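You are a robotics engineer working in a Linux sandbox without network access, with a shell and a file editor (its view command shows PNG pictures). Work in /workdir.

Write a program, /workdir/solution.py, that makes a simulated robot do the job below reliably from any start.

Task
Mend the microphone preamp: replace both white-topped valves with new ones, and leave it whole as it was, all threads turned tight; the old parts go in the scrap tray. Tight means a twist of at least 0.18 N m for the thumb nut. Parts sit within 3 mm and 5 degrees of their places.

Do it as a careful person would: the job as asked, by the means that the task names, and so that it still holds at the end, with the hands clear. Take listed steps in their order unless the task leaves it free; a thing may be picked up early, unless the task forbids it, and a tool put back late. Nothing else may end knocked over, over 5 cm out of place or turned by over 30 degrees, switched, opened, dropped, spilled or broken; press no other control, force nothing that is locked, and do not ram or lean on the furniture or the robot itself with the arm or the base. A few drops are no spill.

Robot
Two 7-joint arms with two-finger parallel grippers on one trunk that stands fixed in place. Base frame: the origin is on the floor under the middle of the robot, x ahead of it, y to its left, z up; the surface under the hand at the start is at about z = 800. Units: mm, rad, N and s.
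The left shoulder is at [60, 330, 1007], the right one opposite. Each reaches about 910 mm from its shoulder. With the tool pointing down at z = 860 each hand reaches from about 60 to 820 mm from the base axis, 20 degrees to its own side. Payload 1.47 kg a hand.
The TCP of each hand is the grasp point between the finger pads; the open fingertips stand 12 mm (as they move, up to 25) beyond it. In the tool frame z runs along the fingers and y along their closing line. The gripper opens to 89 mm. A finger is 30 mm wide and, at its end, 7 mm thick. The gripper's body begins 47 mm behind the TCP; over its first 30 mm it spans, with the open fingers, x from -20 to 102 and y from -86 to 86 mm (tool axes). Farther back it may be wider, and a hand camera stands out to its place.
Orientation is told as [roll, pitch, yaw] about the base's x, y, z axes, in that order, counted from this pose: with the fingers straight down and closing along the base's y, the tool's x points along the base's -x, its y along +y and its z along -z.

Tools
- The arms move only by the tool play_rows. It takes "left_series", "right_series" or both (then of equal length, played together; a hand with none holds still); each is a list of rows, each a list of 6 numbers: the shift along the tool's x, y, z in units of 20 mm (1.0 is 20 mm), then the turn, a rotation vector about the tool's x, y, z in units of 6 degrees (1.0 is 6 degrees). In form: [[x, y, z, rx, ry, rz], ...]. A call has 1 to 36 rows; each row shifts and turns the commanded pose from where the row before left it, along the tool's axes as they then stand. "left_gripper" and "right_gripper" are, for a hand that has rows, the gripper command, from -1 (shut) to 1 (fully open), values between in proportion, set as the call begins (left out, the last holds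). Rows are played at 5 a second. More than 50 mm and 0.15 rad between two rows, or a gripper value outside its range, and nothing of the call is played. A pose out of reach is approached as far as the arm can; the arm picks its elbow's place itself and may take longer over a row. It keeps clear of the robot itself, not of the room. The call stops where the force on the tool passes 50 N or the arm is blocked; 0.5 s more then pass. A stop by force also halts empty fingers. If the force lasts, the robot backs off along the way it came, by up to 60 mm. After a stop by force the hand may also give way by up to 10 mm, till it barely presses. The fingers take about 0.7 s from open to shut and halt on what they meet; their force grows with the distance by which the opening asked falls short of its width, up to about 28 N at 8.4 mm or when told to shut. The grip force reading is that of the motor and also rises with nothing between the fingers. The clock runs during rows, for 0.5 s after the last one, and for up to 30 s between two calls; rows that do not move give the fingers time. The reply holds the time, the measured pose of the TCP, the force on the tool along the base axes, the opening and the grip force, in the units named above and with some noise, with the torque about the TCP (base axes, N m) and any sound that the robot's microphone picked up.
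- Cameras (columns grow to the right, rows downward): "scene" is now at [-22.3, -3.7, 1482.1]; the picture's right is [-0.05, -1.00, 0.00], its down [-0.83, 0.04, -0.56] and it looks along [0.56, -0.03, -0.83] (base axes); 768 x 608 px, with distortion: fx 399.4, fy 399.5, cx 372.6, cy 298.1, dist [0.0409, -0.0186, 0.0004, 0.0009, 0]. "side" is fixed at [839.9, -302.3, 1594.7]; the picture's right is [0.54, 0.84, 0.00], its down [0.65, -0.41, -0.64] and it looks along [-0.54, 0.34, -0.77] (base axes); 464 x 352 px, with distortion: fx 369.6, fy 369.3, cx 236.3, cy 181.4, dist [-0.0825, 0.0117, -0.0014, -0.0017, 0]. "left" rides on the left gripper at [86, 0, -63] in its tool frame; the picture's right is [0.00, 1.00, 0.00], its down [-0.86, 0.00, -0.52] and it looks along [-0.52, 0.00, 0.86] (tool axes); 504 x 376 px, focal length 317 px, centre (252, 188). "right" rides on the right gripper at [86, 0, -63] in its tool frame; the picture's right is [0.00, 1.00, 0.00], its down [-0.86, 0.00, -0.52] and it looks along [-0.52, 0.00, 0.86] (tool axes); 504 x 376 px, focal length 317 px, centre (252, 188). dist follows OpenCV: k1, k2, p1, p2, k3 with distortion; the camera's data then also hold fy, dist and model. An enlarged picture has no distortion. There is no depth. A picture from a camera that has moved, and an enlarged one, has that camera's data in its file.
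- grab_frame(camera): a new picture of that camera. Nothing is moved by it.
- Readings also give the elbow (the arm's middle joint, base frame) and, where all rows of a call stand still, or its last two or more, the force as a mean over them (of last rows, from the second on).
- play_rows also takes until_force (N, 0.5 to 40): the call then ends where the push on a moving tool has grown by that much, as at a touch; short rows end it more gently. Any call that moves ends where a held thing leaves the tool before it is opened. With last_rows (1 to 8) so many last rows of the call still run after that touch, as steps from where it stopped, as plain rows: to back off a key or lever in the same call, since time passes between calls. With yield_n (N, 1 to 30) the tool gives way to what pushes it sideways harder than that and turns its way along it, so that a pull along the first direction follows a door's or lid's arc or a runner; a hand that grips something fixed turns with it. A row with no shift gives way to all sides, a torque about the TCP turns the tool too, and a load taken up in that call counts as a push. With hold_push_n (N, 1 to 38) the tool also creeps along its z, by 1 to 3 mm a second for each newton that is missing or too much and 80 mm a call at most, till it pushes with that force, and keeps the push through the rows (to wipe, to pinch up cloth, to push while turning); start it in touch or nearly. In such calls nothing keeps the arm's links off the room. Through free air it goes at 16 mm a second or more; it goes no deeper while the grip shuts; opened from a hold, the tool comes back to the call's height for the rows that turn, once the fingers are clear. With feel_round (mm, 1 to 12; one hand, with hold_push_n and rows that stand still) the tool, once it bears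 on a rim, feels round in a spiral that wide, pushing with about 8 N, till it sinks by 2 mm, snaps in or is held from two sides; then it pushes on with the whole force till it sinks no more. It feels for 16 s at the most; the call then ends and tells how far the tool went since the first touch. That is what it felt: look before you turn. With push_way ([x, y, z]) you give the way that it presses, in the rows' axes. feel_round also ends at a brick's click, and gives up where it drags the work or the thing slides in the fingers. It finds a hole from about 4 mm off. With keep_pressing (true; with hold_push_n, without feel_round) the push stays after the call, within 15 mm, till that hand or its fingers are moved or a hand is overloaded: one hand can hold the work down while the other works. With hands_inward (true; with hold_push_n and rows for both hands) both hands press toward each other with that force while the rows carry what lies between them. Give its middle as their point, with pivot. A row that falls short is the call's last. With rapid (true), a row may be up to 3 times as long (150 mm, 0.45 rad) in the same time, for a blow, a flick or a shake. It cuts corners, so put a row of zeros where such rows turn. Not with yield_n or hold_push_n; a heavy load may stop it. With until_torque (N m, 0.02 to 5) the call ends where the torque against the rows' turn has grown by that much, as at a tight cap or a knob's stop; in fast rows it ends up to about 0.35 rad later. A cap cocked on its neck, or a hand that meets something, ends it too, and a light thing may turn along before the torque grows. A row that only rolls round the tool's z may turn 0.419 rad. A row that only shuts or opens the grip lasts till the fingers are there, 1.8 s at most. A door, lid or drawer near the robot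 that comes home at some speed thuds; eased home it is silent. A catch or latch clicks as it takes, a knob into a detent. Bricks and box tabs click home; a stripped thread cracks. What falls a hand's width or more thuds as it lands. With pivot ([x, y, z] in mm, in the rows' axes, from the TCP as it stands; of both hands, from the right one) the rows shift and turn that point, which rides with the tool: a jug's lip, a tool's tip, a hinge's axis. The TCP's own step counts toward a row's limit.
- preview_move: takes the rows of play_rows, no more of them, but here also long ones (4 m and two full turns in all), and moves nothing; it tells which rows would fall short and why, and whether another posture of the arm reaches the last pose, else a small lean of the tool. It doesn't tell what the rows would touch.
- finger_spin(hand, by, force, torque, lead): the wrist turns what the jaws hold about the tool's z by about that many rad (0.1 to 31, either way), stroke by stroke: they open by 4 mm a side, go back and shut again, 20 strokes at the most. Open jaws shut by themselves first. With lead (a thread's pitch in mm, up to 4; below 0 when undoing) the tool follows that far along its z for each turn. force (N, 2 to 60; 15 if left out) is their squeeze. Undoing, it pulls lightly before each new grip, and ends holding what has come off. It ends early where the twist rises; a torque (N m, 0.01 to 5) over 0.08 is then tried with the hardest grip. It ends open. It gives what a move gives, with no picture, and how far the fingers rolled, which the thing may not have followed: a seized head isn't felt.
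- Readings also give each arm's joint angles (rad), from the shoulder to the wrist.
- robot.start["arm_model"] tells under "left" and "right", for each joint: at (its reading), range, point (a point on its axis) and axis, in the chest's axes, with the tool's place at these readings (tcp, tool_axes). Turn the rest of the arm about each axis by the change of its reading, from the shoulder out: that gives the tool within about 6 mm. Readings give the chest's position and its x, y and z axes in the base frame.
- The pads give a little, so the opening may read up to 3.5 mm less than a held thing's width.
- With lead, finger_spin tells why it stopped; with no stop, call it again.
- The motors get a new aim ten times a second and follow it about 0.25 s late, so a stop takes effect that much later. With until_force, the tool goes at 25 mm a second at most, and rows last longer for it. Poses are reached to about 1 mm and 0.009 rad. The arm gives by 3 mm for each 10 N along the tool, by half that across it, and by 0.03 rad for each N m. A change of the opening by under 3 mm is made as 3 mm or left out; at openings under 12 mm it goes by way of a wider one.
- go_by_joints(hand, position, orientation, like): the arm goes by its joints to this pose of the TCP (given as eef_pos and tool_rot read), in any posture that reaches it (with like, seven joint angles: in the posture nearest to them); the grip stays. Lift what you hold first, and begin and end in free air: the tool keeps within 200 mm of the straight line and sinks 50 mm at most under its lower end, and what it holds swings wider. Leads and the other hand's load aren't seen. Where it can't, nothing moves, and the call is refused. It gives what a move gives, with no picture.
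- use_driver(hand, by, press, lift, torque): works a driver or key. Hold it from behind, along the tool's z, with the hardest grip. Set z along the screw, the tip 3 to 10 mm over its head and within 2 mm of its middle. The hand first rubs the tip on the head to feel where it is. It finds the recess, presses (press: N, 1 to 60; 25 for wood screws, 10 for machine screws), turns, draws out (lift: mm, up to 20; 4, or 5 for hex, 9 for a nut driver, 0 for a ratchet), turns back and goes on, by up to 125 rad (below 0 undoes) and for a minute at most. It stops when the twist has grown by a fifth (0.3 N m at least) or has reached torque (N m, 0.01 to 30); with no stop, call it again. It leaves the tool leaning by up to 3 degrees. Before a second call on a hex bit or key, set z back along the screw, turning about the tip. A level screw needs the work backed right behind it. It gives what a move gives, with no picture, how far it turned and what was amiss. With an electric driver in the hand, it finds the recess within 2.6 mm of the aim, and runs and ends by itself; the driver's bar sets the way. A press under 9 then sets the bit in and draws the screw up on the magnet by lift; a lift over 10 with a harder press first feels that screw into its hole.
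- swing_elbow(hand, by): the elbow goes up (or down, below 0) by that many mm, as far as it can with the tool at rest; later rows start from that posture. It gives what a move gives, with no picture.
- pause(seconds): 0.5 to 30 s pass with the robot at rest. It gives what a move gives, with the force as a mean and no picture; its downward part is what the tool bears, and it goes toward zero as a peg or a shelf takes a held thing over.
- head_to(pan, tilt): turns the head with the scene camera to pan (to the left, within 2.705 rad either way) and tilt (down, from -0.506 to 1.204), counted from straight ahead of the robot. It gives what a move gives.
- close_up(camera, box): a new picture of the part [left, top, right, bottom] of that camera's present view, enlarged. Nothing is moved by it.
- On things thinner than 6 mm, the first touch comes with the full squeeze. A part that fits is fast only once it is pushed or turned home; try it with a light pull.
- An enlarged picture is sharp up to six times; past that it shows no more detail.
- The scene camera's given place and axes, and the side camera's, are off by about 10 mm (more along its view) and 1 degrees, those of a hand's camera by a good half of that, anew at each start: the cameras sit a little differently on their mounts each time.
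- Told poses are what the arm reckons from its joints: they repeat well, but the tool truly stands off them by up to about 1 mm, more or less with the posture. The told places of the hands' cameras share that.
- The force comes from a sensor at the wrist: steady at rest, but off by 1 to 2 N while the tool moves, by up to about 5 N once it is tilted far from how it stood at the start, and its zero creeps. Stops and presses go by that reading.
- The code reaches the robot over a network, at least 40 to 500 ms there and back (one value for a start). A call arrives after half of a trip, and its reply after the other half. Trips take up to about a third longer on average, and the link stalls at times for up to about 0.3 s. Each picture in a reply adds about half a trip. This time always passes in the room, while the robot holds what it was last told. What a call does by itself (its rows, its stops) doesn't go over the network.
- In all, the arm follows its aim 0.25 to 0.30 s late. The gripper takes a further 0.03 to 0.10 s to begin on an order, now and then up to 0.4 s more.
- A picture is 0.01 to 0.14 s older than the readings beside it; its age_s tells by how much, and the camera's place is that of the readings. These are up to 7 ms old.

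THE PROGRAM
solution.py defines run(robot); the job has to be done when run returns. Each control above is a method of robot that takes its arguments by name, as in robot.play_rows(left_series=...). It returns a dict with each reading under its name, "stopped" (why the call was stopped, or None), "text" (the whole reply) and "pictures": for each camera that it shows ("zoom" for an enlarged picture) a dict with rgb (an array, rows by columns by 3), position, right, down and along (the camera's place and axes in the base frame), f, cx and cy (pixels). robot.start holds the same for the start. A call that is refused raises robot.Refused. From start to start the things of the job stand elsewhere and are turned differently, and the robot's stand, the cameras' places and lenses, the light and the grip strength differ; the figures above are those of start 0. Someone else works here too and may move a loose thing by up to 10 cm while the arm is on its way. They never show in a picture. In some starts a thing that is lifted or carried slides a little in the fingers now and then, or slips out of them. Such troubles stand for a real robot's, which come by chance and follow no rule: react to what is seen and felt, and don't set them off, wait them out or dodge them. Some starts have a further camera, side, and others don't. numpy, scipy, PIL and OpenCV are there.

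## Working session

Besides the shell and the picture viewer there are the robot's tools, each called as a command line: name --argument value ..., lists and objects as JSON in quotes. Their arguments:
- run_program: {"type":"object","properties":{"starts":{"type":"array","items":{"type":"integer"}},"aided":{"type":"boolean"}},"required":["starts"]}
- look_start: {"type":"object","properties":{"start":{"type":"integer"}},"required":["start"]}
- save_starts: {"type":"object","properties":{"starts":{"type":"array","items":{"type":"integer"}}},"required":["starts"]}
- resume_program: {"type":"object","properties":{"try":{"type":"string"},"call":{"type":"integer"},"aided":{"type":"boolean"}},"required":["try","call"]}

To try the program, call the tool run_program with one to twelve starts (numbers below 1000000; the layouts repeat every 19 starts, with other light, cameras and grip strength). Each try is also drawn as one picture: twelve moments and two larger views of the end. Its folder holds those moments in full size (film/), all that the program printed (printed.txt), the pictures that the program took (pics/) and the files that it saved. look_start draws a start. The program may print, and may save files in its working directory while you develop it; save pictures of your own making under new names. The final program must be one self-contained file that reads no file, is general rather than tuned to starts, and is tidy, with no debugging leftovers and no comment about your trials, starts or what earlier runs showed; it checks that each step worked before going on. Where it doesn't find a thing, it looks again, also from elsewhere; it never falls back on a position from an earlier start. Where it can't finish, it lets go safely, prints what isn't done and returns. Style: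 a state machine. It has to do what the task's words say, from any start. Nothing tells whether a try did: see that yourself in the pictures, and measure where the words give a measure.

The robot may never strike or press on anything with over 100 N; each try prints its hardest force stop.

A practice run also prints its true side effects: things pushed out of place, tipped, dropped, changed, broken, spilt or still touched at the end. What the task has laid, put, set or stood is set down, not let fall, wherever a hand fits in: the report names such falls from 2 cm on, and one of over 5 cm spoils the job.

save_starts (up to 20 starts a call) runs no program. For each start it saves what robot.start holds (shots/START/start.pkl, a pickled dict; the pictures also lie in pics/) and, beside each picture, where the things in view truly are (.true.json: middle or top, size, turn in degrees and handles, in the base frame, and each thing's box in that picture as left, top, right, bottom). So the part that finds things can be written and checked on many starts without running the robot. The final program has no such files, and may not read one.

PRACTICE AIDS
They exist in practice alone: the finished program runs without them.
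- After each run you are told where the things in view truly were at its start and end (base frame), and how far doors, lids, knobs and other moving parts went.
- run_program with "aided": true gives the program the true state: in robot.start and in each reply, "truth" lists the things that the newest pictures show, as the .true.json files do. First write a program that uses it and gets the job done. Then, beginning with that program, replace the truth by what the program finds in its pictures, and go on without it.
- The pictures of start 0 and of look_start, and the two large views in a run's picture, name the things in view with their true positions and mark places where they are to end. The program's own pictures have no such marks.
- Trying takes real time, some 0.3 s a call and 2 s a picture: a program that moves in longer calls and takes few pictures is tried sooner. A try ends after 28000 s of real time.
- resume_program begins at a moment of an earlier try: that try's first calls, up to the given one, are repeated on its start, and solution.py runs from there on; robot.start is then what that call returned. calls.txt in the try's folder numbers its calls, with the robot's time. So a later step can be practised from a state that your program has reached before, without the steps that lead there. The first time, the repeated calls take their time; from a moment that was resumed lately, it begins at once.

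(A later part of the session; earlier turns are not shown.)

```bash
cd /workdir && cat dev.py mkb.py maps.py lg.py held.py; ls runs; ls start0 start0/pics
```

```text
import pickle,glob,os
for f in sorted(glob.glob("/workdir/src/[a-g]_*.py")): exec(compile(open(f).read(),f,"exec"))
np.set_printoptions(precision=2,suppress=True,linewidth=170)
def sheet(ims,cols,name='v/m.png',scale=1.0,labels=None):
    out=[]
    for k,i in enumerate(ims):
        i=np.asarray(i)
        if i.ndim==2: i=np.dstack([i*255.0]*3)
        i=np.clip(i,0,255).astype(np.uint8)
        if scale!=1: i=cv2.resize(i,None,fx=scale,fy=scale,interpolation=cv2.INTER_AREA)
        i=np.ascontiguousarray(i)
        if labels: cv2.putText(i,str(labels[k]),(3,14),0,0.45,(255,255,0),1)
        out.append(i)
    H=max(i.shape[0] for i in out);W=max(i.shape[1] for i in out)
    rows=-(-len(out)//cols); S=np.zeros((rows*H,cols*W,3),np.uint8)
    for k,i in enumerate(out): S[k//cols*H:k//cols*H+i.shape[0],k%cols*W:k%cols*W+i.shape[1]]=i
    cv2.imwrite('/workdir/'+name,S[:,:,::-1])
def surveys():
    for f in sorted(glob.glob('/workdir/runs/*/survey.pkl')):
        if '/010_' in f: continue
        yield f.split('/')[-2],pickle.load(open(f,'rb'))
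def views(run):
    return pickle.load(open(glob.glob(f'/workdir/runs/{run}*/views.pkl')[0],'rb'))
def V(d): return View(d['picture'],d['mount'],d['blinds'])
def show(items,cols=4,scale=0.6):
    ims=[];lab=[]
    for run,ks in items:
        vs=views(run)
        for k in ks:
            ims.append(cv2.resize(vs[k]['picture']['rgb'],(504,376))); lab.append(f"{run[-7:]} #{k} {vs[k]['state']}")
    sheet(ims,cols,labels=lab,scale=scale)
def rebuild(run):
    vs=views(run); S=[d for d in vs if d['state']=='survey']
    class R: start=pickle.load(open('/workdir/shots/19/start.pkl','rb'))
    j=Job(R()); b=j.bench; b.stud=Spot(*S[0]['stud']); c=b.read([V(d) for d in S if d['target'] is None][:5])
    for d in S:
        if d['target'] is not None:
            sp=min(c,key=lambda s:np.linalg.norm(s.xy-d['target'][:2])); sp,q=find_valve(V(d),sp,8,20*DEG)
            if q>0.45 and len(b.all('valve'))<2: b.things.append(Thing('valve',LYING_VALVE,sp))
    b.sort_out_clutter(); return j
from dev import *
def blinds(v):
    A=np.stack([-(v['down']*0.8557+v['along']*0.5175),v['right'],-0.5175*v['down']+0.8557*v['along']],1); p=v['position']-A@CAMERA
    return [(finger_points(89,sd)[:-9,None]+corners(np.full(3,8.))-4*UP).reshape(-1,3)@A.T+p for sd in(-1,1)]
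def survey_views():
  for n,d in surveys():
    m,xy=d['cal']['left']; T=list(d['truth'].values())
    V={k:View(p,m,blinds(p)) for k,p in d['views']}; S=[V[k] for k in V if k[0]=='s']
    stud=Spot(*xy); stud.yaw=find_guard_turn(V['left6'],stud)
    yield int(n.split('start')[1]),stud,S,T,V
if __name__=='__main__':
  B={}
  for n,stud,S,T,V in survey_views():
    b=Bench(); b.stud=stud; spots=b.read(S)
    vs=[t for t in T if 'topped valve' in t['name'] and t.get('tilt',0)>45]; rank=[]
    for i,t in enumerate(vs):
        k=int(np.argmin([np.linalg.norm(s.xy-t['centre'][:2]) for s in spots])); rank.append((k,round(np.linalg.norm(spots[k].xy-t['centre'][:2]))))
        b.things.append(Thing('valve',LYING_VALVE,find_valve(V[f'v{i}'],spots[k],8,20*DEG)[0] if f'v{i}' in V else spots[k]))
    b.sort_out_clutter(); B[n%19]=b; print(n%19,len(spots),rank,[t.name[0] for t in b.things],end='; ')
  pickle.dump(B,open('benches.pkl','wb'))
from dev import *
def draw(b,extra=()):
    im=np.dstack([b.bare*150+(b.from_clutter==0)*100,b.bare*150,b.bare*150]).astype(float); P=b.grid.points(0)
    for th in b.preamp()+b.things: im[th.level_distance(P)==0]=(255,255,255) if th.name=='valve' else (0,90,255)
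    for th in extra: im[th.level_distance(P)==0]=(0,200,0) if th.name=='guard' else (255,200,0)
    return im[::-1,::-1]
if __name__=='__main__':
    B=pickle.load(open('benches.pkl','rb')); sheet([draw(B[k]) for k in sorted(B)],7,labels=sorted(B),scale=0.8)
import sys,glob,re
# usage: lg.py run state [count] [occurrence]   |  lg.py run -N (tail)
L=open(glob.glob(f'/workdir/runs/{sys.argv[1]}*/log.txt')[0]).read().split('\n')
if sys.argv[2][0]=='-':
    e=next((i for i,l in enumerate(L) if l.startswith(('FAILED','things'))),len(L)); L=L[max(0,e+int(sys.argv[2])):e]
elif sys.argv[2].isdigit():
    i=[k for k,l in enumerate(L) if l.startswith(sys.argv[2]+' ')][0]; L=L[i:i+int(sys.argv[3])]
else:
    i=[k for k,l in enumerate(L) if l.startswith('===== '+sys.argv[2])][int(sys.argv[4]) if len(sys.argv)>4 else 0]; L=L[i:i+(int(sys.argv[3]) if len(sys.argv)>3 else 15)]
for l in L:
    w=l.split()
    if len(w)>3 and w[1] in('close_up','grab_frame'): l=' '.join([w[0],w[2][0],w[3]])
    l=re.sub(r' q \[.*| el \[[^]]*\]| \d+s play_r|serie=\d+ |; the commanded.*| socket None|stopped in row \d+ \(\w+ hand\): ','',l).replace(', ',',')
    l=re.sub(r'the force on the tool changed.*','TOUCH',l); l=re.sub(r' +',' ',l)
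    print(l[:200])
import sys,glob,re,numpy as np
for f in sorted(glob.glob(f'runs/{sys.argv[1]}*/log.txt')):
    st='';last='';segs=[]
    for l in open(f):
        if l.startswith('====='): st=l.split()[1]
        elif 'HELD' in l:
            m=re.search(r'HELD (.*) \[(.*?)\] tilt (\S+) lean (\S+) yaw (\S+) c (.*)',l); p=np.array(m[2].split(),float); h=last.split()[3]
            key=(m[1],h); n=int(last.split()[0])
            if segs and segs[-1][0]==key and n-segs[-1][2]<5: segs[-1][1].append((p,m[3],m[4])); segs[-1][2]=n
            else: segs.append([key,[(p,m[3],m[4])],n])
        elif l[0].isdigit(): last=l
    print(f[5:-8],'; '.join(f"{k[0][:3]}{k[1]} {np.rint(v[0][0]).astype(int).tolist()}>{np.rint(v[-1][0]).astype(int).tolist()} t{v[-1][1]}/{v[-1][2]}".replace(', ',',') for k,v,n in segs))
002_start0
003_start0
004_start0
005_start0
006_start0
007_start0
008_start0
010_start1
010_start6
011_start19
011_start21
011_start22
011_start23
011_start24
011_start26
012_start24
013_start24
014_start28
014_start30
014_start33
014_start35
014_start36
014_start37
015_start23
015_start26
016_start19
016_start22
016_start23
016_start28
017_start28
018_start39
018_start41
018_start43
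018_start44
018_start45
018_start46
018_start48
018_start49
018_start50
018_start51
019_start44
start0:
pics

start0/pics:
000_left.json
000_left.png
000_right.json
000_right.png
000_scene.json
000_scene.png
000_side.json
000_side.png
```

View /workdir/start0/pics/000_scene.png

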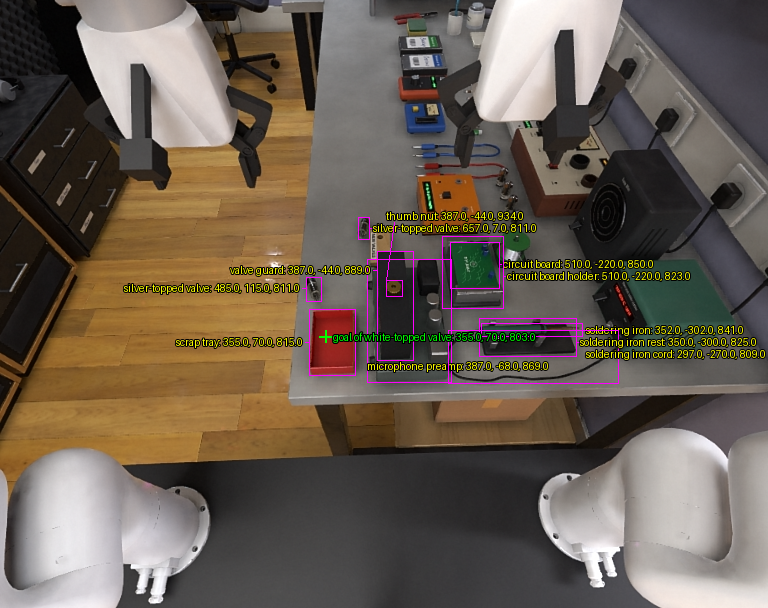

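```bash
cd /workdir && python lg.py 018_start51 unscrew 60 | cut -c1-150; grep -c . runs/018_start51/log.txt; grep "=====" runs/018_start51/log.txt | tr '\n' ';' | sed 's/===== //g; s/socket//g'
```

```text
===== unscrew
49 l gripp=0.57 [515.7,-43.5,1016.8] w 70.0 F [0.1,-0.2,0.0] 
50 l #23
51 l gripp=-0.01 [516.0,-43.8,976.3] w 44.0 F [0.0,-0.1,0.1] 
52 l [516.0,-43.8,976.4] w 44.0 F [0.0,0.0,0.1] 
53 l [517.0,-43.7,976.6] w 44.0 F [0.0,-0.2,0.0] 
54 l force=4.0 [516.8,-43.8,954.9] w 44.0 F [0.2,-0.3,0.0] 
55 183s finger l by=-31 lead=-1.0 force=20 [514.9,-43.5,959.0] w 40.3 F [0.3,0.0,-0.1] -15.376 
56 256s finger l by=-31 lead=-1.0 force=20 [514.9,-42.7,961.8] w 39.2 F [0.0,-0.1,0.2] -15.708 
57 300s finger l by=-31 lead=-1.0 force=20 [515.6,-43.6,968.6] w 26.0 F [-0.1,-0.2,-0.7] -9.425 it has come off its thread and is still held
58 l gripp=-1.0 [515.6,-43.6,968.5] w 26.0 F [-0.2,-0.3,-0.8] 
59 l force=8.0 [515.6,-43.7,989.1] w 26.0 F [-0.2,0.0,-0.5] 
 HELD nut [-0.2 -0.5 23.1] tilt 1 lean 1 yaw 44 c [515.0,-44.0,966.0]
===== stow_nut
60 l [687.6,33.0,852.0] w 26.0 F [0.0,-0.3,-0.5] 
 HELD nut [-0.7 0.7 23. ] tilt 1 lean 0 yaw 45 c [688.0,32.0,829.0]
61 l [687.6,33.0,852.2] w 26.0 F [0.0,-0.2,-0.4] 
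 HELD nut [-0.7 0.7 23.2] tilt 1 lean 0 yaw 45 c [688.0,32.0,829.0]
62 l force=2.5 [688.4,32.5,830.9] w 26.0 F [0.2,0.1,0.4] TOUCH
 HELD nut [-0.6 -0.3 22.9] tilt 1 lean 0 yaw 45 c [688.0,32.0,808.0]
63 l force=2.5 [688.4,32.5,830.9] w 26.0 F [0.2,0.0,0.6] TOUCH
 HELD nut [-0.6 -0.3 22.9] tilt 1 lean 0 yaw 45 c [688.0,32.0,808.0]
64 l gripp=-0.01 [688.4,32.5,831.0] w 44.5 F [0.0,0.1,0.1] 
65 l [687.9,32.6,870.7] w 44.5 F [0.0,-0.1,-0.3] 
===== lift_guard
66 l gripp=1.0 [289.7,399.0,1101.6] w 88.8 F [0.2,0.0,0.0] 
67 328s go_by_ l [290.0,398.9,1101.5] w 88.8 F [-0.1,-0.1,-0.1] 
68 r gripp=0.57 [472.0,-43.4,1027.3] w 70.0 F [-0.6,-0.1,0.4] 
69 r #24
70 r gripp=0.48 [499.4,-43.8,957.0] w 66.1 F [-0.5,0.3,0.7] 
71 r [499.4,-43.8,957.1] w 66.1 F [-0.6,0.3,0.6] 
72 r [499.4,-43.8,957.1] w 66.1 F [-0.6,0.3,0.7] 
73 r force=4.0 [513.9,-43.9,925.0] w 66.1 F [-0.5,0.2,0.6] 
74 r gripp=-1.0 [513.9,-44.2,925.2] w 51.2 F [-0.8,0.2,0.7] 
75 r force=10.0 [513.9,-44.0,955.0] w 51.2 F [-0.6,0.0,-1.1] 
 HELD guard [-13.2 -1. 32.4] tilt 0 lean 24 yaw 0 c [515.0,-43.0,920.0]
76 r [514.2,-43.7,1023.3] w 51.2 F [-0.4,0.0,-1.1] 
 HELD guard [-13.6 -0.7 32.6] tilt 0 lean 24 yaw 0 c [515.0,-43.0,988.0]
===== stow_guard
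77 r [741.4,-47.4,896.2] w 51.2 F [-0.8,0.2,-0.7] 
 HELD guard [-14.1 -0.4 33.3] tilt 0 lean 24 yaw 0 c [742.0,-47.0,860.0]
78 r [741.5,-47.2,896.6] w 51.2 F [-0.8,0.2,-0.8] 
 HELD guard [-14.4 -0.2 33.7] tilt 0 lean 24 yaw 0 c [742.0,-47.0,860.0]
79 r force=2.5 [741.7,-47.0,874.2] w 51.2 F [-1.2,0.0,0.8] TOUCH
 HELD guard [-13.6 0. 33.6] tilt 0 lean 24 yaw 0 c [743.0,-47.0,838.0]
80 r force=2.5 [741.7,-47.0,874.0] w 51.2 F [-0.8,0.4,1.5] TOUCH
 HELD guard [-13.5 -0.1 33.4] tilt 0 lean 24 yaw 0 c [743.0,-47.0,838.0]
81 r gripp=0.48 [741.8,-46.9,874.2] w 66.4 F [-0.4,0.1,0.9] 
82 r [725.9,-47.5,910.1] w 66.4 F [-0.8,0.6,1.0] 
===== inspect
83 r gripp=1.0 [240.9,-304.0,1099.2] w 88.5 F [-0.5,0.3,1.0] 
84 371s go_by_ r [240.9,-303.8,1099.1] w 88.5 F [-0.4,0.0,0.9] 
85 l gripp=0.57 [455.7,6.0,1042.6] w 69.7 F [-1.1,0.4,0.5] 
86 l #25
===== choose
===== pull socket -27.0
87 l gripp=0.57 [489.0,-42.8,989.0] w 69.7 F [0.1,0.2,-0.1] 
88 l #26
89 l gripp=-0.19 [489.7,-43.3,949.3] w 35.6 F [-0.1,0.3,-0.3] 
90 l [489.6,-43.4,949.5] w 35.6 F [-0.1,0.2,-0.1] 
381
locate  None;calibrate  None;survey  None;unscrew  None;stow_nut  None;lift_guard  None;stow_guard  None;inspect  None;choose  None;pull  -27.0;scrap  -27.0;choose  -27.0;pull  69.0;scrap  69.0;choose  69.0;pick  -27.0;hand_over  -27.0;insert  -27.0;choose  -27.0;pick  69.0;hand_over  69.0;insert  69.0;choose  69.0;fetch_guard  69.0;fit_guard  69.0;fetch_nut  69.0;screw  69.0;finish  69.0;
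```

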